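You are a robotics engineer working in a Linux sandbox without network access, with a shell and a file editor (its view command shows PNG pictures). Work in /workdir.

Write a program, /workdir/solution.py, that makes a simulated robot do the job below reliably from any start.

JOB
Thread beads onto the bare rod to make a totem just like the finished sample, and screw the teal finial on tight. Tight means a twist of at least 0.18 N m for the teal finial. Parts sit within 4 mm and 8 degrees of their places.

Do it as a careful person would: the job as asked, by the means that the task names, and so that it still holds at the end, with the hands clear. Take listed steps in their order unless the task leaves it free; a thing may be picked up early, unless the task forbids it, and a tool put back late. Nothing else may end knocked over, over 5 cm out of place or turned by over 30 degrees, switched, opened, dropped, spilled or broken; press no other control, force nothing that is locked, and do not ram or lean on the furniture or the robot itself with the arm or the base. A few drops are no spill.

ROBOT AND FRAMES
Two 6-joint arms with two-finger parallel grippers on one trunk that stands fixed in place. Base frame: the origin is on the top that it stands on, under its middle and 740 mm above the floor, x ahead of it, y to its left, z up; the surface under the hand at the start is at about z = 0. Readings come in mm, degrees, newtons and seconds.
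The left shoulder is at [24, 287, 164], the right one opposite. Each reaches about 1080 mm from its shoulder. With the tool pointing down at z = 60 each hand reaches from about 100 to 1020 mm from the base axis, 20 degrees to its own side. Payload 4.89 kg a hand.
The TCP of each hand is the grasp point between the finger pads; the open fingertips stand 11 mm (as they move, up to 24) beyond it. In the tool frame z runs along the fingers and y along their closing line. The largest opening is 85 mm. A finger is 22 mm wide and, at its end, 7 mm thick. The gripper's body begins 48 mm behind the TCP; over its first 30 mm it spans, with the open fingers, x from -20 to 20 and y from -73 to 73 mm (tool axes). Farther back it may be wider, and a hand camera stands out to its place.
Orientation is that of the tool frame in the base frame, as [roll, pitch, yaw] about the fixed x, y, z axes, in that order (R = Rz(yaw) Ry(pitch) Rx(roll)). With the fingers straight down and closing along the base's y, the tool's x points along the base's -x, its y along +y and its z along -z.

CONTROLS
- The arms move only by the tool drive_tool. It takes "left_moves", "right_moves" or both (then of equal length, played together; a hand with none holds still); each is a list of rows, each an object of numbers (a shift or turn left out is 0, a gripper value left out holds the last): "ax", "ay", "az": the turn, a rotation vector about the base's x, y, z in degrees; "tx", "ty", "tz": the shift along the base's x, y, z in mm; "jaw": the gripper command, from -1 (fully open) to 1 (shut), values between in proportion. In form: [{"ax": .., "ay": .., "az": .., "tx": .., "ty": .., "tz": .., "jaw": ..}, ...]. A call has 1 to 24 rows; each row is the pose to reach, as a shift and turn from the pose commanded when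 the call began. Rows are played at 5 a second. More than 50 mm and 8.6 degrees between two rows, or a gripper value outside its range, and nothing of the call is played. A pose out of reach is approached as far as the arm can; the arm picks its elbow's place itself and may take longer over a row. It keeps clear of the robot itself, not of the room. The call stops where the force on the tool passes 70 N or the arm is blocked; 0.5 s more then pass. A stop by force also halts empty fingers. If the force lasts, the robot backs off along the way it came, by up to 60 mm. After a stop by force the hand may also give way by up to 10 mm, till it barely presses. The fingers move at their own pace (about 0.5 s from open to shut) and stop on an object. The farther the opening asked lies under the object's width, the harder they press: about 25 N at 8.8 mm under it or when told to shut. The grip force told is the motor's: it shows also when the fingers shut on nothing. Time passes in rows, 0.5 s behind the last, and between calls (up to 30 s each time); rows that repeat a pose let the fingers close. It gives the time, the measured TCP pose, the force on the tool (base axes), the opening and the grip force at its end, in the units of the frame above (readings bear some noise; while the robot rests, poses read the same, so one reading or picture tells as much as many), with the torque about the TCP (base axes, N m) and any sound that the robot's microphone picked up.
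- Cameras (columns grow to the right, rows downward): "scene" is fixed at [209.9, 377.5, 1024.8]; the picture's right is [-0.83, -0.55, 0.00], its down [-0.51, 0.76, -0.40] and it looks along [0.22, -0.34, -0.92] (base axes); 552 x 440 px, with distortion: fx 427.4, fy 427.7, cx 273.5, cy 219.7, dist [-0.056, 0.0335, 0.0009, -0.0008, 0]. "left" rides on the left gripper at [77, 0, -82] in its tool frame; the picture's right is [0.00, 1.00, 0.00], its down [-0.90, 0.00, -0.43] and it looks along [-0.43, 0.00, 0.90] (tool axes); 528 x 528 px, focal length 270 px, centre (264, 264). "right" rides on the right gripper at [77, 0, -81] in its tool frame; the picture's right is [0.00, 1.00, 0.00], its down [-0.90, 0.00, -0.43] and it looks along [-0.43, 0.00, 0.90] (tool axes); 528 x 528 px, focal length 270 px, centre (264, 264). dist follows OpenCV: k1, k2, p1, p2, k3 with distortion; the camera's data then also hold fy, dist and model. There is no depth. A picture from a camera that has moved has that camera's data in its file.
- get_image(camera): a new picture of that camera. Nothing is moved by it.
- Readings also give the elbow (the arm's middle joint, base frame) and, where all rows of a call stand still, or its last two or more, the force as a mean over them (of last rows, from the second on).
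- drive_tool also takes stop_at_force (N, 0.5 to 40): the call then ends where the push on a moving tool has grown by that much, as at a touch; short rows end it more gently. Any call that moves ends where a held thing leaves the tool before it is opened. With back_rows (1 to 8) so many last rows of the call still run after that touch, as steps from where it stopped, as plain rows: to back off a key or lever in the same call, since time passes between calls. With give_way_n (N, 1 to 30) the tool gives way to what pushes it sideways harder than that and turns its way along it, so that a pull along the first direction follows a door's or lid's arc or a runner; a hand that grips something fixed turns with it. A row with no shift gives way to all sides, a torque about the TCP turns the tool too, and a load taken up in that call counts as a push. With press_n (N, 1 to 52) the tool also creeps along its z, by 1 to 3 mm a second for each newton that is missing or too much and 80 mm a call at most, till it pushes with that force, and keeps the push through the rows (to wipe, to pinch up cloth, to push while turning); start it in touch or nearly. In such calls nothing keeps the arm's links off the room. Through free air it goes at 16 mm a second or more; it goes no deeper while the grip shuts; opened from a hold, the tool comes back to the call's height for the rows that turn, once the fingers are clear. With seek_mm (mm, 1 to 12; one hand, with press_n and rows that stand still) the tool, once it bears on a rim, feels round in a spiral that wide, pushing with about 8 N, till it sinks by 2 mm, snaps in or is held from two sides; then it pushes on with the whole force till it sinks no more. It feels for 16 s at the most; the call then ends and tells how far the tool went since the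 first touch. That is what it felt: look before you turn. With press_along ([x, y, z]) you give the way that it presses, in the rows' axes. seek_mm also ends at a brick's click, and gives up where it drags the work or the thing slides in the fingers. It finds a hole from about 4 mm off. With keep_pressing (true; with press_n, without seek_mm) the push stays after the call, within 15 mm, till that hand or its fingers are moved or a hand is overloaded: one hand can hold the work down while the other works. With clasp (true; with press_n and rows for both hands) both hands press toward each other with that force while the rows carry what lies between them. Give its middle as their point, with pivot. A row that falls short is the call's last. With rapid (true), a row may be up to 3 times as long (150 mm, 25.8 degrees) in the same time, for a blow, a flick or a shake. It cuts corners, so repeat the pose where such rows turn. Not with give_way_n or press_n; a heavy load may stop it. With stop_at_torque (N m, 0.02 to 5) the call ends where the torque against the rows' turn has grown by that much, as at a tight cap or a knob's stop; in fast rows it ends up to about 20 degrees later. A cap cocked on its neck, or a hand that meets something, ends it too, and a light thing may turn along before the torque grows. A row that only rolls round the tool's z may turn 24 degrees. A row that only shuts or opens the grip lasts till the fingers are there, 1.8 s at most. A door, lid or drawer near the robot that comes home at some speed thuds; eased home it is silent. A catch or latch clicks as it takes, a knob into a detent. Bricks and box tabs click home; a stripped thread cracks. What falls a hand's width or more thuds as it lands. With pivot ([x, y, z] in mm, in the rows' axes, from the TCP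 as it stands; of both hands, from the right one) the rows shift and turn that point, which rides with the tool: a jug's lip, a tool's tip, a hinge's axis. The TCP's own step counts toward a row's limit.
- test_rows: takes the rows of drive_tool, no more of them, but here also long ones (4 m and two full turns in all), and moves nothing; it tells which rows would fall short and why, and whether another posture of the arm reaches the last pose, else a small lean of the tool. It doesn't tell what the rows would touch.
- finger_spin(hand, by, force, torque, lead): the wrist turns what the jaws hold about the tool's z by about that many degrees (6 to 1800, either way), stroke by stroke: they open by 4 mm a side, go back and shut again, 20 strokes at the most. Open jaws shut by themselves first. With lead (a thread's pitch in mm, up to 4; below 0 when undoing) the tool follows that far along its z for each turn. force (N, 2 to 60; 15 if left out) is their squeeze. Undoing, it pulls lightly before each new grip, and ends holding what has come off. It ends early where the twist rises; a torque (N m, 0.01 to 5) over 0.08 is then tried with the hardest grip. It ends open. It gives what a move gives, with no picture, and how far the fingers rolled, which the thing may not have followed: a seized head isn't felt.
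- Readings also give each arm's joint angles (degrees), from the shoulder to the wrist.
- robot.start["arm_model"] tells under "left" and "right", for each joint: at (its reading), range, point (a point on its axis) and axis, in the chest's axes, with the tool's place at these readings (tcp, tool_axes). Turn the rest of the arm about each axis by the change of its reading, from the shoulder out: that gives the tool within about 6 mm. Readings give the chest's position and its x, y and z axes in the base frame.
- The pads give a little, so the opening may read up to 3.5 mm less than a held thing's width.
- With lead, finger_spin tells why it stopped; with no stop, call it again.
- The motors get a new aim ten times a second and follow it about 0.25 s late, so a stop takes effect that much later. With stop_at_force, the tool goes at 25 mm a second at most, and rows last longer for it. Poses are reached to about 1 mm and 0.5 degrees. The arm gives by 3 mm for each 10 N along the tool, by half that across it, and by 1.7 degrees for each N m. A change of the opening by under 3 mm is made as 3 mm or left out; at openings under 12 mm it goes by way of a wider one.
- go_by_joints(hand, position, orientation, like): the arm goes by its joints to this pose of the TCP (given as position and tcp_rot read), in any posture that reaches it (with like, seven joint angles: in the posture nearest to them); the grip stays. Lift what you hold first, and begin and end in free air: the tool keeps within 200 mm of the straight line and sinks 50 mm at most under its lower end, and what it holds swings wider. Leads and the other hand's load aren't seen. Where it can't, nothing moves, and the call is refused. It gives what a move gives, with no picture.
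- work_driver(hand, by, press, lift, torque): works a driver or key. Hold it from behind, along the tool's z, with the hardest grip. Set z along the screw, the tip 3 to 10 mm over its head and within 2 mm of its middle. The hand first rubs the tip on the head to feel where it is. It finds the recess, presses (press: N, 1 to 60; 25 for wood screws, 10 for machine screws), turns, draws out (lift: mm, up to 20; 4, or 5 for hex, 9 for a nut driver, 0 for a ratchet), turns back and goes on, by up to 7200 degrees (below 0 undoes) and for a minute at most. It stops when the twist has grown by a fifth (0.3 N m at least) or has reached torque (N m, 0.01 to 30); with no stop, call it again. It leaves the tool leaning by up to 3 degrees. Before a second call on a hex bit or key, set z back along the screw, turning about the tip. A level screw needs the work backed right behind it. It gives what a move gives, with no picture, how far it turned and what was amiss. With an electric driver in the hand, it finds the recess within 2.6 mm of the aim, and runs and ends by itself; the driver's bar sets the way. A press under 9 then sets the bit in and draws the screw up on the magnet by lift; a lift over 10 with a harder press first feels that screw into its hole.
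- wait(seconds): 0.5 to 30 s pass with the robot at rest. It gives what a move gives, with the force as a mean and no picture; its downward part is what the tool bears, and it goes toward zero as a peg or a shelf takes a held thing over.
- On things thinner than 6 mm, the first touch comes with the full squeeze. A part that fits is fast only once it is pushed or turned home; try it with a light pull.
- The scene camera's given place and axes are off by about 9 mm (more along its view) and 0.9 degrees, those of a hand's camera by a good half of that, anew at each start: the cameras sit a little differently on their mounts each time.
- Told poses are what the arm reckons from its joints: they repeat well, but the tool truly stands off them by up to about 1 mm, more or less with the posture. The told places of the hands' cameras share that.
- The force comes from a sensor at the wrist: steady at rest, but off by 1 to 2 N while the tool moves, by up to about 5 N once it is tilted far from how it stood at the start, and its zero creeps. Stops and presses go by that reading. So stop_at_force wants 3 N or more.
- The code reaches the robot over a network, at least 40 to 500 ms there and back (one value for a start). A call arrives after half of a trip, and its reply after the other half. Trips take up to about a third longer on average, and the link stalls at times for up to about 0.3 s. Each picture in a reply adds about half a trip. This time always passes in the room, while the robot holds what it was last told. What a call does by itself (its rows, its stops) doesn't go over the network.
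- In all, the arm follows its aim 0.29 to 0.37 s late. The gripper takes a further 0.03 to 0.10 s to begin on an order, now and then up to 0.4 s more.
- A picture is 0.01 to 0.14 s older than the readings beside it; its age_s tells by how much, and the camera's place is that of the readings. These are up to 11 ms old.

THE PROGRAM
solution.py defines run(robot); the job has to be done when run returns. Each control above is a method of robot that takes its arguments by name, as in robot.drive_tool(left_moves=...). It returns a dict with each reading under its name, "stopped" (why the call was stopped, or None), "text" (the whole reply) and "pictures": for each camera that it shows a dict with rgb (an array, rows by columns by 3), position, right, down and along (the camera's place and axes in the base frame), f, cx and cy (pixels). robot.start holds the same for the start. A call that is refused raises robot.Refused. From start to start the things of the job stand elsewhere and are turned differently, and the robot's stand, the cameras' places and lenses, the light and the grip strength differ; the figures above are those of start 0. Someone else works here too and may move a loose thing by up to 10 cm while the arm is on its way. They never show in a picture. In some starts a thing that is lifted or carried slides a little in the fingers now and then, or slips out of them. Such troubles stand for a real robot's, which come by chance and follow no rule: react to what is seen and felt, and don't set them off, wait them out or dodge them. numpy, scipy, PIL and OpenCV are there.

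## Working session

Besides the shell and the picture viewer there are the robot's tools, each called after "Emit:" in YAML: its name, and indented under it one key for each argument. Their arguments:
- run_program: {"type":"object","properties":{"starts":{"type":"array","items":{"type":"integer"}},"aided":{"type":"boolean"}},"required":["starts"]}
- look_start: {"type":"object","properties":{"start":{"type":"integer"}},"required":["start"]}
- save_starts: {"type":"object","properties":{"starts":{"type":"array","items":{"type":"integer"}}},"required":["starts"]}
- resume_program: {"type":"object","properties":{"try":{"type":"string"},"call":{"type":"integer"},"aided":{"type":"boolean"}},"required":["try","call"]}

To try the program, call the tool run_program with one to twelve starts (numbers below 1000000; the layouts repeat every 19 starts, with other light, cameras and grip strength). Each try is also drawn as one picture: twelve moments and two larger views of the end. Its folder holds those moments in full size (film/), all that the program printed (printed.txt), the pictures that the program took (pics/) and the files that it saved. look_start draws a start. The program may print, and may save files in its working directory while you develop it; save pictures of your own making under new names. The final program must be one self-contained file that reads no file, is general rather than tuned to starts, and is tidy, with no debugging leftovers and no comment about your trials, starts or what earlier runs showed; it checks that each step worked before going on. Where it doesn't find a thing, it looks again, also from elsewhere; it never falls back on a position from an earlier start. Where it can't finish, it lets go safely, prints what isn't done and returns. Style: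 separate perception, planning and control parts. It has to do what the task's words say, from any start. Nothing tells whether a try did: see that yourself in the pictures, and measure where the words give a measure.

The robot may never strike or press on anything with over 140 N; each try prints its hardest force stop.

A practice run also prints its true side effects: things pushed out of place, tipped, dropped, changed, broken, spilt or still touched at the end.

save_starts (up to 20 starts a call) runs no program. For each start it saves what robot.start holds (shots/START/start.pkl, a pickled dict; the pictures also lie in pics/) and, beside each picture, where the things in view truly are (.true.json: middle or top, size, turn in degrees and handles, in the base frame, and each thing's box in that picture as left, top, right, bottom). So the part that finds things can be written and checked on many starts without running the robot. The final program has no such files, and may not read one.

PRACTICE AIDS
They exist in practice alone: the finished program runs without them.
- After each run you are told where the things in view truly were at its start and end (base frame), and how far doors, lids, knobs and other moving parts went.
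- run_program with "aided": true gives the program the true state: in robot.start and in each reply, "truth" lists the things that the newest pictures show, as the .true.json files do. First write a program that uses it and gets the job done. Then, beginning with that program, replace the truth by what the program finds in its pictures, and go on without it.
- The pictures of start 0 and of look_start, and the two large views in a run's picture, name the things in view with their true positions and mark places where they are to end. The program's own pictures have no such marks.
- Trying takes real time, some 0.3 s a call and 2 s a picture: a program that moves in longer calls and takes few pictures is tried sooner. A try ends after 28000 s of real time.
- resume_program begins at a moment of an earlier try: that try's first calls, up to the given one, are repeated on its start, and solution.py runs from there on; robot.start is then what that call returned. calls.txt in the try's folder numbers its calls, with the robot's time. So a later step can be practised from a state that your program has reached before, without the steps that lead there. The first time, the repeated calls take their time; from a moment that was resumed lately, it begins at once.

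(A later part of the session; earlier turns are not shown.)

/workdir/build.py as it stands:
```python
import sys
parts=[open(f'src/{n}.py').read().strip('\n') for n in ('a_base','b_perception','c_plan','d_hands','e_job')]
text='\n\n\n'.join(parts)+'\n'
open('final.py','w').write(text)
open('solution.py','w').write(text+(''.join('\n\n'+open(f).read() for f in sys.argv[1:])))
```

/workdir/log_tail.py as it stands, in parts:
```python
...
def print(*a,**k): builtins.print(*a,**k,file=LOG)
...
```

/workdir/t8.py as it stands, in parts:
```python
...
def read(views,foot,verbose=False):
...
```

Emit:
run_program:
  starts: [119,120,121,122,123,124,125,126,127,128,129,130]

```text
start 119: the program ran to its end; ended at 962 s after 358 calls; force stops 0; side effects: none; picture: runs/032_start119/film.png
truly, at the start (base frame, mm): totem foot middle [394.0, 10.0, 155.0], turned 86.0 degrees; blue disc bead middle [498.0, 240.0, 20.0], turned 129.0 degrees; white ring bead middle [490.0, -130.0, 19.0], turned 87.0 degrees; red drum bead middle [272.0, -40.0, 24.0], turned -47.0 degrees; green cone bead middle [304.0, -281.0, 24.0], turned -92.0 degrees; yellow ball bead middle [347.0, 428.0, 19.0], turned -171.0 degrees; white disc bead middle [365.0, -100.0, 20.0], turned -89.0 degrees; black ring bead middle [459.0, 153.0, 19.0], turned -89.0 degrees; green drum bead middle [479.0, -186.0, 24.0], turned -175.0 degrees; orange cone bead middle [356.0, 240.0, 24.0], turned -89.0 degrees; blue ball bead middle [174.0, -69.0, 14.0], turned 144.0 degrees; yellow disc bead middle [348.0, 156.0, 20.0], turned 49.0 degrees; red ring bead middle [476.0, -316.0, 19.0], turned 159.0 degrees; teal finial middle [368.0, -190.0, 36.0], turned 91.0 degrees; finished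 sample totem middle [643.0, -202.0, 177.0], turned -81.0 degrees; blue drum bead middle [268.0, -192.0, 24.0], turned -89.0 degrees
truly, at the end (base frame, mm): totem foot middle [394.0, 10.0, 155.0], turned 84.0 degrees; blue disc bead middle [395.0, 10.0, 51.0], turned 47.0 degrees; white ring bead middle [395.0, 11.0, 66.0], turned 40.0 degrees; red drum bead middle [395.0, 11.0, 85.0], turned -71.0 degrees; green cone bead middle [395.0, 11.0, 109.0], turned 83.0 degrees; yellow ball bead middle [394.0, 10.0, 135.0], turned 126.0 degrees; white disc bead middle [395.0, 11.0, 156.0], turned -75.0 degrees; black ring bead middle [395.0, 11.0, 170.0], turned -103.0 degrees; green drum bead middle [394.0, 10.0, 189.0], turned -100.0 degrees; orange cone bead middle [395.0, 9.0, 213.0], turned -105.0 degrees; blue ball bead middle [396.0, 11.0, 239.0], turned 105.0 degrees; yellow disc bead middle [396.0, 11.0, 261.0], turned 33.0 degrees; red ring bead middle [395.0, 10.0, 275.0], turned -158.0 degrees; teal finial middle [394.0, 10.0, 306.0], turned 6.0 degrees
.15 0.15 0.18 0.22 0.40 The finial took a twist of 0.40 N m.
The totem matches the sample.

start 120: the program ran to its end; ended at 853 s after 371 calls; force stops 0; side effects: none; picture: runs/032_start120/film.png
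truly, at the start (base frame, mm): totem foot middle [375.0, 25.0, 155.0], turned -90.0 degrees; blue disc bead middle [507.0, 232.0, 20.0], turned -141.0 degrees; white ring bead middle [476.0, -80.0, 19.0], turned 22.0 degrees; red drum bead middle [248.0, -126.0, 24.0], turned 115.0 degrees; green cone bead middle [249.0, -258.0, 24.0], turned 77.0 degrees; yellow ball bead middle [465.0, 329.0, 26.0], turned -173.0 degrees; white disc bead middle [487.0, 72.0, 20.0], turned 140.0 degrees; black ring bead middle [475.0, 150.0, 19.0], turned -90.0 degrees; green drum bead middle [520.0, -167.0, 24.0], turned -133.0 degrees; orange cone bead middle [392.0, 243.0, 24.0], turned 89.0 degrees; blue ball bead middle [191.0, -151.0, 14.0], turned 102.0 degrees; yellow disc bead middle [364.0, 163.0, 20.0], turned 123.0 degrees; red ring bead middle [385.0, -375.0, 7.0], turned -2.0 degrees; teal finial middle [383.0, -75.0, 26.0], turned -98.0 degrees; finished sample totem middle [646.0, -143.0, 177.0], turned -81.0 degrees; bead board middle [375.0, 25.0, 6.0], turned -90.0 degrees
truly, at the end (base frame, mm): totem foot middle [375.0, 25.0, 155.0], turned -91.0 degrees; blue disc bead middle [375.0, 26.0, 51.0], turned -173.0 degrees; white ring bead middle [375.0, 25.0, 66.0], turned -30.0 degrees; red drum bead middle [375.0, 25.0, 85.0], turned 82.0 degrees; green cone bead middle [376.0, 26.0, 109.0], turned -98.0 degrees; yellow ball bead middle [376.0, 25.0, 135.0], turned 145.0 degrees; white disc bead middle [376.0, 26.0, 156.0], turned 125.0 degrees; black ring bead middle [375.0, 26.0, 170.0], turned -115.0 degrees; green drum bead middle [376.0, 25.0, 189.0], turned -88.0 degrees; orange cone bead middle [376.0, 25.0, 213.0], turned 65.0 degrees; blue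 ball bead middle [376.0, 25.0, 239.0], turned 58.0 degrees; yellow disc bead middle [375.0, 25.0, 261.0], turned 108.0 degrees; red ring bead middle [376.0, 25.0, 275.0], turned 173.0 degrees; teal finial middle [375.0, 25.0, 306.0], turned 150.0 degrees
.17 0.15 0.17 0.20 0.33 The finial took a twist of 0.33 N m.
The totem matches the sample.

start 121: the program ran to its end; ended at 985 s after 409 calls; force stops 0; side effects: none; picture: runs/032_start121/film.png
truly, at the start (base frame, mm): totem foot middle [375.0, 75.0, 155.0], turned -90.0 degrees; blue disc bead middle [475.0, 290.0, 20.0], turned -90.0 degrees; white ring bead middle [443.0, -83.0, 19.0], turned -123.0 degrees; red drum bead middle [186.0, 227.0, 15.0], turned 87.0 degrees; green cone bead middle [190.0, -254.0, 12.0], turned 130.0 degrees; yellow ball bead middle [396.0, 358.0, 26.0], turned 77.0 degrees; white disc bead middle [375.0, -50.0, 20.0], turned -90.0 degrees; black ring bead middle [480.0, 86.0, 19.0], turned -174.0 degrees; green drum bead middle [513.0, -28.0, 24.0], turned -93.0 degrees; orange cone bead middle [378.0, 187.0, 24.0], turned 18.0 degrees; blue ball bead middle [193.0, 111.0, 14.0], turned 125.0 degrees; yellow disc bead middle [508.0, 188.0, 20.0], turned 131.0 degrees; red ring bead middle [372.0, -201.0, 19.0], turned 170.0 degrees; teal finial middle [349.0, -124.0, 26.0], turned -158.0 degrees; finished sample totem middle [647.0, -55.0, 177.0], turned -96.0 degrees; green ball bead middle [275.0, 290.0, 26.0], turned -90.0 degrees
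truly, at the end (base frame, mm): totem foot middle [375.0, 75.0, 155.0], turned -91.0 degrees; blue disc bead middle [374.0, 74.0, 51.0], turned -111.0 degrees; white ring bead middle [374.0, 74.0, 66.0], turned -102.0 degrees; red drum bead middle [374.0, 74.0, 85.0], turned -17.0 degrees; green cone bead middle [374.0, 74.0, 109.0], turned 17.0 degrees; yellow ball bead middle [374.0, 74.0, 135.0], turned 42.0 degrees; white disc bead middle [374.0, 74.0, 156.0], turned -104.0 degrees; black ring bead middle [374.0, 74.0, 170.0], turned -179.0 degrees; green drum bead middle [374.0, 74.0, 189.0], turned -27.0 degrees; orange cone bead middle [374.0, 74.0, 213.0], turned 2.0 degrees; blue ball bead middle [374.0, 74.0, 239.0], turned 89.0 degrees; yellow disc bead middle [374.0, 74.0, 261.0], turned -15.0 degrees; red ring bead middle [374.0, 74.0, 275.0], turned -176.0 degrees; teal finial middle [375.0, 75.0, 306.0], turned 97.0 degrees
Trouble: the fingers shut to 0 mm at the white ring.
.13 0.14 0.13 0.13 0.42 The finial took a twist of 0.49 N m.
The totem matches the sample.

start 122: the program ran to its end; ended at 1134 s after 462 calls; force stops 0; side effects: none; picture: runs/032_start122/film.png
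truly, at the start (base frame, mm): totem foot middle [443.0, 87.0, 155.0], turned -104.0 degrees; blue disc bead middle [425.0, 290.0, 20.0], turned -90.0 degrees; white ring bead middle [461.0, -73.0, 19.0], turned -10.0 degrees; red drum bead middle [138.0, 38.0, 15.0], turned -91.0 degrees; green cone bead middle [250.0, -261.0, 24.0], turned 88.0 degrees; yellow ball bead middle [411.0, 366.0, 26.0], turned -110.0 degrees; white disc bead middle [325.0, -50.0, 20.0], turned -90.0 degrees; black ring bead middle [432.0, 220.0, 19.0], turned 18.0 degrees; green drum bead middle [261.0, -60.0, 24.0], turned 75.0 degrees; orange cone bead middle [282.0, 62.0, 24.0], turned 29.0 degrees; blue ball bead middle [140.0, 3.0, 14.0], turned -147.0 degrees; yellow disc bead middle [282.0, 189.0, 20.0], turned -149.0 degrees; red ring bead middle [412.0, -266.0, 19.0], turned -3.0 degrees; teal finial middle [341.0, -135.0, 26.0], turned -73.0 degrees; finished sample totem middle [606.0, -70.0, 177.0], turned -89.0 degrees; blue drum bead middle [225.0, -140.0, 24.0], turned -90.0 degrees
truly, at the end (base frame, mm): totem foot middle [443.0, 85.0, 155.0], turned -107.0 degrees; blue disc bead middle [443.0, 86.0, 51.0], turned -124.0 degrees; white ring bead middle [443.0, 85.0, 66.0], turned 50.0 degrees; red drum bead middle [443.0, 86.0, 85.0], turned -45.0 degrees; green cone bead middle [444.0, 86.0, 109.0], turned -119.0 degrees; yellow ball bead middle [444.0, 85.0, 135.0], turned -142.0 degrees; white disc bead middle [443.0, 86.0, 156.0], turned 162.0 degrees; black ring bead middle [444.0, 85.0, 170.0], turned -7.0 degrees; orange cone bead middle [443.0, 86.0, 213.0], turned -39.0 degrees; blue ball bead middle [443.0, 84.0, 239.0], turned 173.0 degrees; yellow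 disc bead middle [443.0, 85.0, 261.0], turned -174.0 degrees; red ring bead middle [443.0, 85.0, 275.0], turned -31.0 degrees; teal finial middle [443.0, 85.0, 306.0], turned -126.0 degrees
Trouble: the fingers shut to 0 mm at the green drum.
1 0.01 0.01 0.26>4 0.33 The finial took a twist of 0.32 N m.
The totem matches the sample.

start 123: the program ran to its end; ended at 934 s after 386 calls; force stops 0; side effects: none; picture: runs/032_start123/film.png
truly, at the start (base frame, mm): totem foot middle [375.0, 75.0, 155.0], turned -90.0 degrees; blue disc bead middle [505.0, 185.0, 20.0], turned -168.0 degrees; white ring bead middle [503.0, 97.0, 19.0], turned -61.0 degrees; red drum bead middle [182.0, 84.0, 12.0], turned 15.0 degrees; green cone bead middle [188.0, -141.0, 12.0], turned -42.0 degrees; yellow ball bead middle [506.0, 367.0, 26.0], turned -157.0 degrees; white disc bead middle [421.0, 196.0, 20.0], turned -9.0 degrees; black ring bead middle [515.0, 18.0, 19.0], turned -66.0 degrees; green drum bead middle [472.0, -71.0, 24.0], turned -174.0 degrees; orange cone bead middle [343.0, 294.0, 24.0], turned -171.0 degrees; blue ball bead middle [308.0, -78.0, 26.0], turned 86.0 degrees; yellow disc bead middle [340.0, 189.0, 20.0], turned 77.0 degrees; red ring bead middle [497.0, -252.0, 19.0], turned 101.0 degrees; teal finial middle [389.0, -126.0, 26.0], turned -178.0 degrees; finished sample totem middle [643.0, -78.0, 177.0], turned -75.0 degrees; orange t-shirt middle [359.0, 621.0, 35.0], its own corners (two of the hem, then the upper outer ends) [[279.0, 626.0, 2.0], [356.0, 645.0, 2.0], [376.0, 521.0, 1.0], [299.0, 693.0, 3.0]], the middle of its top edge [452.0, 569.0, 2.0], 18% lying open
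truly, at the end (base frame, mm): totem foot middle [375.0, 75.0, 155.0], turned -91.0 degrees; blue disc bead middle [374.0, 75.0, 51.0], turned 180.0 degrees; white ring bead middle [375.0, 75.0, 66.0], turned -64.0 degrees; red drum bead middle [375.0, 74.0, 85.0], turned 22.0 degrees; green cone bead middle [374.0, 76.0, 109.0], turned -75.0 degrees; yellow ball bead middle [375.0, 74.0, 135.0], turned 158.0 degrees; white disc bead middle [375.0, 75.0, 156.0], turned -25.0 degrees; black ring bead middle [374.0, 75.0, 170.0], turned -121.0 degrees; green drum bead middle [374.0, 76.0, 189.0], turned -160.0 degrees; orange cone bead middle [374.0, 74.0, 213.0], turned -166.0 degrees; blue ball bead middle [375.0, 75.0, 239.0], turned 110.0 degrees; yellow disc bead middle [374.0, 75.0, 261.0], turned 61.0 degrees; red ring bead middle [374.0, 76.0, 275.0], turned 144.0 degrees; teal finial middle [375.0, 75.0, 306.0], turned -133.0 degrees
4 0.13 0.14 0.17 0.37>3 The finial took a twist of 0.42 N m.
The totem matches the sample.

start 124: the program ran to its end; ended at 938 s after 433 calls; force stops 0; side effects: none; picture: runs/032_start124/film.png
truly, at the start (base frame, mm): totem foot middle [359.0, -174.0, 155.0], turned 177.0 degrees; blue disc bead middle [519.0, 117.0, 20.0], turned -49.0 degrees; white ring bead middle [488.0, -50.0, 19.0], turned -168.0 degrees; red drum bead middle [188.0, -9.0, 12.0], turned -137.0 degrees; green cone bead middle [303.0, -415.0, 24.0], turned 2.0 degrees; yellow ball bead middle [357.0, 270.0, 26.0], turned 12.0 degrees; white disc bead middle [518.0, 21.0, 20.0], turned -23.0 degrees; black ring bead middle [512.0, -127.0, 19.0], turned 106.0 degrees; green drum bead middle [487.0, -251.0,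 24.0], turned -134.0 degrees; orange cone bead middle [375.0, 140.0, 24.0], turned -90.0 degrees; blue ball bead middle [197.0, 60.0, 18.0], turned 57.0 degrees; yellow disc bead middle [317.0, 42.0, 20.0], turned 178.0 degrees; red ring bead middle [439.0, -429.0, 19.0], turned -13.0 degrees; teal finial middle [380.0, -266.0, 26.0], turned 63.0 degrees; finished sample totem middle [654.0, -271.0, 177.0], turned -86.0 degrees; bead board middle [375.0, -75.0, 6.0], turned -90.0 degrees
truly, at the end (base frame, mm): totem foot middle [359.0, -174.0, 155.0], turned 175.0 degrees; blue disc bead middle [359.0, -174.0, 51.0], turned -172.0 degrees; white ring bead middle [359.0, -174.0, 66.0], turned 169.0 degrees; green cone bead middle [359.0, -175.0, 109.0], turned 46.0 degrees; yellow ball bead middle [359.0, -175.0, 135.0], turned -14.0 degrees; white disc bead middle [359.0, -174.0, 156.0], turned -50.0 degrees; black ring bead middle [359.0, -174.0, 170.0], turned 90.0 degrees; green drum bead middle [359.0, -174.0, 189.0], turned -140.0 degrees; orange cone bead middle [359.0, -175.0, 213.0], turned -77.0 degrees; blue ball bead middle [359.0, -175.0, 239.0], turned 136.0 degrees; yellow disc bead middle [359.0, -175.0, 261.0], turned -141.0 degrees; red ring bead middle [359.0, -174.0, 275.0], turned 17.0 degrees; teal finial middle [359.0, -174.0, 306.0], turned -14.0 degrees; orange t-shirt middle [359.0, 471.0, 35.0], its own corners (two of the hem, then the upper outer ends) [[279.0, 476.0, 2.0], [356.0, 495.0, 2.0], [376.0, 371.0, 1.0], [299.0, 543.0, 3.0]], the middle of its top edge [452.0, 419.0, 2.0], 18% lying open
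.01 0.01 0.14 0.24 0.30 The finial took a twist of 0.29 N m.
The totem matches the sample.

start 125: the program ran to its end; ended at 881 s after 382 calls; force stops 0; side effects: none; picture: runs/032_start125/film.png
truly, at the start (base frame, mm): totem foot middle [375.0, 25.0, 155.0], turned -90.0 degrees; blue disc bead middle [508.0, 33.0, 20.0], turned 114.0 degrees; white ring bead middle [399.0, -97.0, 19.0], turned -105.0 degrees; red drum bead middle [238.0, 65.0, 24.0], turned 78.0 degrees; green cone bead middle [200.0, -329.0, 19.0], turned 16.0 degrees; yellow ball bead middle [520.0, 305.0, 26.0], turned 157.0 degrees; white disc bead middle [320.0, -93.0, 20.0], turned 36.0 degrees; black ring bead middle [490.0, -167.0, 19.0], turned -3.0 degrees; green drum bead middle [505.0, -43.0, 24.0], turned 99.0 degrees; orange cone bead middle [459.0, 221.0, 24.0], turned 37.0 degrees; blue ball bead middle [238.0, 134.0, 26.0], turned 26.0 degrees; yellow disc bead middle [488.0, 131.0, 20.0], turned -135.0 degrees; red ring bead middle [407.0, -357.0, 14.0], turned -140.0 degrees; teal finial middle [378.0, -163.0, 26.0], turned -4.0 degrees; finished sample totem middle [641.0, -157.0, 177.0], turned -80.0 degrees; bead board middle [375.0, 25.0, 6.0], turned -90.0 degrees
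truly, at the end (base frame, mm): totem foot middle [375.0, 26.0, 155.0], turned -91.0 degrees; blue disc bead middle [374.0, 26.0, 51.0], turned 12.0 degrees; white ring bead middle [376.0, 26.0, 66.0], turned -98.0 degrees; red drum bead middle [374.0, 26.0, 85.0], turned 46.0 degrees; green cone bead middle [375.0, 26.0, 109.0], turned -100.0 degrees; yellow ball bead middle [375.0, 26.0, 135.0], turned 111.0 degrees; white disc bead middle [375.0, 26.0, 156.0], turned 40.0 degrees; black ring bead middle [375.0, 25.0, 170.0], turned 82.0 degrees; green drum bead middle [375.0, 26.0, 189.0], turned 104.0 degrees; orange cone bead middle [374.0, 26.0, 213.0], turned 1.0 degrees; blue ball bead middle [375.0, 26.0, 239.0], turned 39.0 degrees; yellow disc bead middle [375.0, 27.0, 261.0], turned -150.0 degrees; red ring bead middle [376.0, 27.0, 275.0], turned 27.0 degrees; teal finial middle [375.0, 25.0, 306.0], turned 176.0 degrees
.15 0.17 0.12 0.19 0.35 The finial took a twist of 0.38 N m.
The totem matches the sample.

start 126: the program ran to its end; ended at 1065 s after 482 calls; force stops 0; side effects: none; picture: runs/032_start126/film.png
truly, at the start (base frame, mm): totem foot middle [324.0, 122.0, 155.0], turned -169.0 degrees; blue disc bead middle [406.0, 320.0, 20.0], turned -126.0 degrees; white ring bead middle [467.0, 163.0, 19.0], turned 178.0 degrees; red drum bead middle [155.0, 161.0, 12.0], turned -120.0 degrees; green cone bead middle [181.0, -110.0, 24.0], turned 0.0 degrees; yellow ball bead middle [283.0, 434.0, 26.0], turned 120.0 degrees; white disc bead middle [457.0, 9.0, 20.0], turned -20.0 degrees; black ring bead middle [468.0, 244.0, 19.0], turned -176.0 degrees; green drum bead middle [390.0, -30.0, 24.0],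 turned 166.0 degrees; orange cone bead middle [322.0, 326.0, 24.0], turned -163.0 degrees; blue ball bead middle [195.0, 68.0, 26.0], turned -146.0 degrees; yellow disc bead middle [320.0, 7.0, 20.0], turned 80.0 degrees; red ring bead middle [466.0, -174.0, 19.0], turned -43.0 degrees; teal finial middle [339.0, -85.0, 36.0], turned 90.0 degrees; finished sample totem middle [599.0, -67.0, 177.0], turned -83.0 degrees; green ball bead middle [237.0, 345.0, 26.0], turned -90.0 degrees
truly, at the end (base frame, mm): totem foot middle [323.0, 122.0, 155.0], turned -172.0 degrees; blue disc bead middle [322.0, 123.0, 51.0], turned -29.0 degrees; white ring bead middle [324.0, 123.0, 66.0], turned 164.0 degrees; red drum bead middle [323.0, 122.0, 85.0], turned -79.0 degrees; green cone bead middle [323.0, 123.0, 109.0], turned -26.0 degrees; yellow ball bead middle [322.0, 123.0, 135.0], turned -166.0 degrees; white disc bead middle [323.0, 123.0, 156.0], turned -67.0 degrees; black ring bead middle [323.0, 123.0, 170.0], turned 156.0 degrees; green drum bead middle [324.0, 123.0, 189.0], turned 176.0 degrees; orange cone bead middle [323.0, 123.0, 213.0], turned 159.0 degrees; blue ball bead middle [323.0, 123.0, 239.0], turned 165.0 degrees; yellow disc bead middle [323.0, 123.0, 261.0], turned 92.0 degrees; red ring bead middle [323.0, 123.0, 275.0], turned -11.0 degrees; teal finial middle [323.0, 122.0, 306.0], turned 2.0 degrees
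Trouble: the red drum is not where it was seen.
7 0.18 -0.00 -0.01 0.29 The finial took a twist of 0.30 N m.
The totem matches the sample.

start 127: the program ran to its end; ended at 875 s after 369 calls; force stops 0; side effects: none; picture: runs/032_start127/film.png
truly, at the start (base frame, mm): totem foot middle [345.0, 70.0, 155.0], turned -15.0 degrees; blue disc bead middle [475.0, 290.0, 20.0], turned -90.0 degrees; white ring bead middle [453.0, -30.0, 19.0], turned -95.0 degrees; red drum bead middle [185.0, 137.0, 12.0], turned -13.0 degrees; green cone bead middle [239.0, -228.0, 24.0], turned -168.0 degrees; yellow ball bead middle [327.0, 436.0, 26.0], turned -156.0 degrees; white disc bead middle [375.0, -50.0, 20.0], turned -90.0 degrees; black ring bead middle [448.0, 217.0, 19.0], turned -131.0 degrees; green drum bead middle [486.0, -130.0, 24.0], turned -40.0 degrees; orange cone bead middle [366.0, 250.0, 24.0], turned 85.0 degrees; blue ball bead middle [287.0, -83.0, 26.0], turned -144.0 degrees; yellow disc bead middle [478.0, 52.0, 20.0], turned -107.0 degrees; red ring bead middle [416.0, -266.0, 19.0], turned 2.0 degrees; teal finial middle [380.0, -118.0, 26.0], turned 3.0 degrees; finished sample totem middle [647.0, -59.0, 177.0], turned -85.0 degrees; green ball bead middle [275.0, 290.0, 26.0], turned -90.0 degrees
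truly, at the end (base frame, mm): totem foot middle [345.0, 70.0, 155.0], turned -16.0 degrees; blue disc bead middle [346.0, 70.0, 51.0], turned -121.0 degrees; white ring bead middle [346.0, 71.0, 66.0], turned -118.0 degrees; red drum bead middle [346.0, 70.0, 85.0], turned 4.0 degrees; green cone bead middle [345.0, 69.0, 109.0], turned -127.0 degrees; yellow ball bead middle [346.0, 70.0, 135.0], turned -70.0 degrees; white disc bead middle [346.0, 71.0, 156.0], turned -115.0 degrees; black ring bead middle [346.0, 71.0, 170.0], turned -160.0 degrees; green drum bead middle [345.0, 70.0, 189.0], turned -5.0 degrees; orange cone bead middle [345.0, 71.0, 213.0], turned 70.0 degrees; blue ball bead middle [345.0, 70.0, 239.0], turned -119.0 degrees; yellow disc bead middle [346.0, 70.0, 261.0], turned -113.0 degrees; red ring bead middle [345.0, 71.0, 275.0], turned 36.0 degrees; teal finial middle [345.0, 70.0, 306.0], turned -125.0 degrees
.19 0.19 0.18 0.19 0.44 The finial took a twist of 0.44 N m.
The totem matches the sample.

start 128: the program ran to its end; ended at 865 s after 382 calls; force stops 0; side effects: none; picture: runs/032_start128/film.png
truly, at the start (base frame, mm): totem foot middle [353.0, 77.0, 155.0], turned 175.0 degrees; blue disc bead middle [475.0, 290.0, 20.0], turned -90.0 degrees; white ring bead middle [512.0, -19.0, 19.0], turned -109.0 degrees; red drum bead middle [188.0, 86.0, 12.0], turned -158.0 degrees; green cone bead middle [241.0, -304.0, 21.0], turned -101.0 degrees; yellow ball bead middle [323.0, 419.0, 26.0], turned 159.0 degrees; white disc bead middle [391.0, -81.0, 20.0], turned 121.0 degrees; black ring bead middle [495.0, 229.0, 19.0], turned 92.0 degrees; green drum bead middle [463.0, -89.0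, 24.0], turned -40.0 degrees; orange cone bead middle [375.0, 290.0, 24.0], turned -90.0 degrees; blue ball bead middle [188.0, -48.0, 14.0], turned -148.0 degrees; yellow disc bead middle [375.0, 200.0, 20.0], turned -90.0 degrees; red ring bead middle [365.0, -279.0, 19.0], turned 127.0 degrees; teal finial middle [473.0, 107.0, 26.0], turned -39.0 degrees; finished sample totem middle [639.0, -163.0, 177.0], turned -102.0 degrees; bead board middle [375.0, 75.0, 6.0], turned -90.0 degrees
truly, at the end (base frame, mm): totem foot middle [352.0, 77.0, 155.0], turned 174.0 degrees; blue disc bead middle [351.0, 77.0, 51.0], turned -122.0 degrees; white ring bead middle [351.0, 77.0, 66.0], turned -110.0 degrees; red drum bead middle [351.0, 77.0, 85.0], turned -151.0 degrees; green cone bead middle [352.0, 78.0, 109.0], turned 105.0 degrees; yellow ball bead middle [351.0, 77.0, 135.0], turned -116.0 degrees; white disc bead middle [351.0, 77.0, 156.0], turned 140.0 degrees; black ring bead middle [351.0, 77.0, 170.0], turned 67.0 degrees; green drum bead middle [351.0, 77.0, 189.0], turned -56.0 degrees; orange cone bead middle [351.0, 77.0, 213.0], turned -111.0 degrees; blue ball bead middle [353.0, 77.0, 239.0], turned -164.0 degrees; yellow disc bead middle [353.0, 77.0, 261.0], turned -106.0 degrees; red ring bead middle [352.0, 77.0, 275.0], turned 142.0 degrees; teal finial middle [352.0, 77.0, 306.0], turned 144.0 degrees
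9 0.20 0.19 0.17>4 0.36 The finial took a twist of 0.36 N m.
The totem matches the sample.

start 129: the program ran to its end; ended at 991 s after 448 calls; force stops 0; side effects: none; picture: runs/032_start129/film.png
truly, at the start (base frame, mm): totem foot middle [375.0, 125.0, 155.0], turned -90.0 degrees; blue disc bead middle [475.0, 340.0, 20.0], turned -90.0 degrees; white ring bead middle [327.0, -68.0, 19.0], turned -88.0 degrees; red drum bead middle [188.0, -23.0, 12.0], turned -76.0 degrees; green cone bead middle [204.0, -102.0, 20.0], turned 115.0 degrees; yellow ball bead middle [384.0, 380.0, 26.0], turned -78.0 degrees; white disc bead middle [418.0, -2.0, 20.0], turned 84.0 degrees; black ring bead middle [496.0, 275.0, 19.0], turned 75.0 degrees; green drum bead middle [492.0, -56.0, 24.0], turned 170.0 degrees; orange cone bead middle [509.0, 103.0, 24.0], turned 62.0 degrees; blue ball bead middle [181.0, 185.0, 14.0], turned -126.0 degrees; yellow disc bead middle [348.0, 286.0, 20.0], turned 31.0 degrees; red ring bead middle [434.0, -209.0, 19.0], turned 46.0 degrees; teal finial middle [310.0, -8.0, 26.0], turned 167.0 degrees; finished sample totem middle [642.0, -81.0, 177.0], turned -91.0 degrees; bead board middle [375.0, 125.0, 6.0], turned -90.0 degrees
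truly, at the end (base frame, mm): totem foot middle [375.0, 125.0, 155.0], turned -91.0 degrees; blue disc bead middle [376.0, 126.0, 51.0], turned -136.0 degrees; white ring bead middle [376.0, 125.0, 66.0], turned -90.0 degrees; green cone bead middle [375.0, 126.0, 109.0], turned 24.0 degrees; yellow ball bead middle [376.0, 125.0, 135.0], turned -112.0 degrees; white disc bead middle [375.0, 125.0, 156.0], turned 100.0 degrees; black ring bead middle [375.0, 126.0, 170.0], turned 55.0 degrees; green drum bead middle [375.0, 124.0, 189.0], turned -126.0 degrees; orange cone bead middle [375.0, 125.0, 213.0], turned 63.0 degrees; blue ball bead middle [375.0, 125.0, 239.0], turned -101.0 degrees; yellow disc bead middle [376.0, 126.0, 261.0], turned 15.0 degrees; red ring bead middle [375.0, 125.0, 275.0], turned 47.0 degrees; teal finial middle [375.0, 125.0, 306.0], turned -45.0 degrees
Trouble: the fingers shut to 0 mm at the blue disc.
Trouble: the red ring has left the right hand.
.19 0.18 0.17 0.18 0.48 The finial took a twist of 0.49 N m.
The totem matches the sample.

start 130: the program ran to its end; ended at 1040 s after 407 calls; force stops 0; side effects: none; picture: runs/032_start130/film.png
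truly, at the start (base frame, mm): totem foot middle [367.0, 77.0, 155.0], turned -88.0 degrees; blue disc bead middle [470.0, 96.0, 20.0], turned 85.0 degrees; white ring bead middle [515.0, -125.0, 19.0], turned 134.0 degrees; red drum bead middle [220.0, 158.0, 24.0], turned 60.0 degrees; green cone bead middle [246.0, -243.0, 24.0], turned 66.0 degrees; yellow ball bead middle [378.0, 308.0, 26.0], turned 95.0 degrees; white disc bead middle [335.0, -27.0, 20.0], turned -4.0 degrees; black ring bead middle [446.0, 201.0, 19.0], turned 12.0 degrees; green drum bead middle [408.0, -109.0, 24.0], turned -46.0 degrees; orange cone bead middle [499.0, 269.0, 24.0], turned -13.0 degrees; blue ball bead middle [187.0, 24.0, 14.0], turned 62.0 degrees; yellow disc bead middle [347.0, 200.0, 20.0], turned 121.0 degrees; red ring bead middle [357.0, -197.0, 19.0], turned 46.0 degrees; teal finial middle [342.0, -111.0, 26.0], turned 52.0 degrees; finished sample totem middle [635.0, -82.0, 177.0], turned -83.0 degrees; blue drum bead middle [274.0, -141.0, 24.0], turned -88.0 degrees
truly, at the end (base frame, mm): totem foot middle [367.0, 77.0, 155.0], turned -89.0 degrees; blue disc bead middle [368.0, 78.0, 51.0], turned 82.0 degrees; white ring bead middle [367.0, 77.0, 66.0], turned -169.0 degrees; red drum bead middle [367.0, 78.0, 85.0], turned 37.0 degrees; green cone bead middle [367.0, 78.0, 109.0], turned -140.0 degrees; yellow ball bead middle [367.0, 77.0, 135.0], turned 71.0 degrees; white disc bead middle [367.0, 78.0, 156.0], turned -28.0 degrees; black ring bead middle [367.0, 78.0, 170.0], turned -16.0 degrees; green drum bead middle [368.0, 77.0, 189.0], turned -40.0 degrees; orange cone bead middle [367.0, 78.0, 213.0], turned -48.0 degrees; blue ball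 bead middle [368.0, 78.0, 239.0], turned 46.0 degrees; yellow disc bead middle [367.0, 77.0, 261.0], turned 105.0 degrees; red ring bead middle [368.0, 77.0, 275.0], turned 60.0 degrees; teal finial middle [367.0, 77.0, 306.0], turned -11.0 degrees
Trouble: the green cone has left the right hand.
.15 0.14 0.17 0.17 0.34 The finial took a twist of 0.36 N m.
The totem matches the sample.
```

```bash
cd /workdir && python build.py && cmp final.py solution.py && wc -l solution.py && awk 'length>120' solution.py; grep -n -i -E 'truth|pickle|open\(|debug|todo|trial|earlier run|start [0-9]' solution.py; python - <<'EOF'
import ast,re,glob,cv2,numpy as np
src=open('solution.py').read(); tree=ast.parse(src)
names=[n.name for n in ast.walk(tree) if isinstance(n,(ast.FunctionDef,ast.ClassDef))]
names+=[a.asname or a.name for n in tree.body if isinstance(n,(ast.Import,ast.ImportFrom)) for a in n.names]
names+=[t.id for n in ast.walk(tree) if isinstance(n,ast.Assign) for t in n.targets if isinstance(t,ast.Name) and t.id.isupper()]
print('used once:',[n for n in set(names) if len(re.findall(r'\b'+n+r'\b',src))<2])
fs=sorted(glob.glob('runs/032_start127/pics/*.png')); fs=[f for f in fs if not f.split('/')[-1].startswith('000')]
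ims=[cv2.resize(cv2.imread(f),(400,400))[::-1,::-1] for f in fs[14:17]+fs[-3:]]
cv2.imwrite('tmp/a.png',np.vstack([np.hstack(ims[:3]),np.hstack(ims[3:])]))
EOF
grep -H -E 'SLID|press_n' runs/032*/log.txt | cut -c10-140; for n in 126; do grep -A2 Trouble runs/032_start$n/log.txt | cut -c1-200; done; sed -n '/def tighten/,$p' solution.py
```

```text
1869 solution.py
used once: []
start121/log.txt:      [211 drive_tool] {'press_n': 8} None [] [371.1, 65.4, 320.6]
start122/log.txt:      [102 drive_tool] {'press_n': 8} None [] [437.2, 71.0, 310.9]
start124/log.txt:      [204 drive_tool] {'press_n': 8} None [] [359.7, -166.4, 312.2]
start125/log.txt:      [238 drive_tool] {'press_n': 8} None [] [370.7, 19.7, 313.7]
start127/log.txt:      [138 drive_tool] {'press_n': 10, 'give_way_n': 2} None [] [345.7, 66.6, 295.7]
start128/log.txt:      [104 drive_tool] {'press_n': 8} None [] [351.1, 71.6, 311.9]
start128/log.txt:      [125 drive_tool] {'press_n': 8} None [] [357.7, 83.0, 315.9]
start128/log.txt:      [129 drive_tool] {'press_n': 10, 'give_way_n': 2} None [] [357.8, 82.9, 298.2]
start128/log.txt:      [195 drive_tool] {'press_n': 8} None [] [357.4, 81.0, 318.1]
start130/log.txt:      [144 drive_tool] {'press_n': 10, 'give_way_n': 2} None [] [366.0, 72.7, 294.5]
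start130/log.txt:      [313 drive_tool] {'press_n': 8} None [] [366.8, 77.7, 321.1]
Trouble: the red drum is not where it was seen.
[106 t=227] survey 13 foot [323.4, 122.1] None []
[115 t=253] picked red drum left lean 39 held [3.3, 0.0, 17.1] gap 30.4 grip 22.4
    def tighten(self, side):
        """Turns the finial on in small steps until it is hard on its seat; gives the greatest twist that it held.

        The hand yields to sideways pushes, which would rock the totem.
        If the pads slip early, each new grip begins with a brisk turn, in which they pass on more twist.
        """
        hands, best = self.hands, 0.0
        for attempt, height in enumerate(self.TIGHTENING_HEIGHTS):
            hands.set_opening(side, 2 * FINIAL.radius + GRIP_SLACK)
            unwound = self.planner.arms[side].pose(hands.joints[side] * [1, 1, 1, 1, 1, 0])
            hands.shift(side, (self.scene.stack_top[2] + height - hands.aim[side].place[2]) * UP)
            hands.swivel(side, turn_between(hands.aim[side].frame, unwound.frame)[2] + 90)
            zero, push = (hands.wrench(side) + hands.wrench(side)) / 2, (0.0, 0.0)
            hands.squeeze(side, 30.0)
            if attempt:
                hands.swivel(side, -115.0, rapid=True)
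            for _ in range(12 if attempt else 24):
                hands.swivel(side, -5.0, self.YIELD * np.append(push, 0))
                *push, twist = hands.wrench(side) - zero
                best = max(best, abs(twist))
                if best > 1.45 * self.TIGHT:
                    return best
                if hands.pose(side).place[2] > hands.aim[side].place[2] + 3.8:
                    break
        return best


def run(robot):
    job = Job(robot)
    try:
        job.do()
    except job.failures as trouble:
        print(f"Stopped: {trouble}.")
        job.give_up()
        print(f"Not done: {job.undone()}.")
    else:
        print("The totem matches the sample." if job.finial_tight else f"Not done: {job.undone()}.")
```

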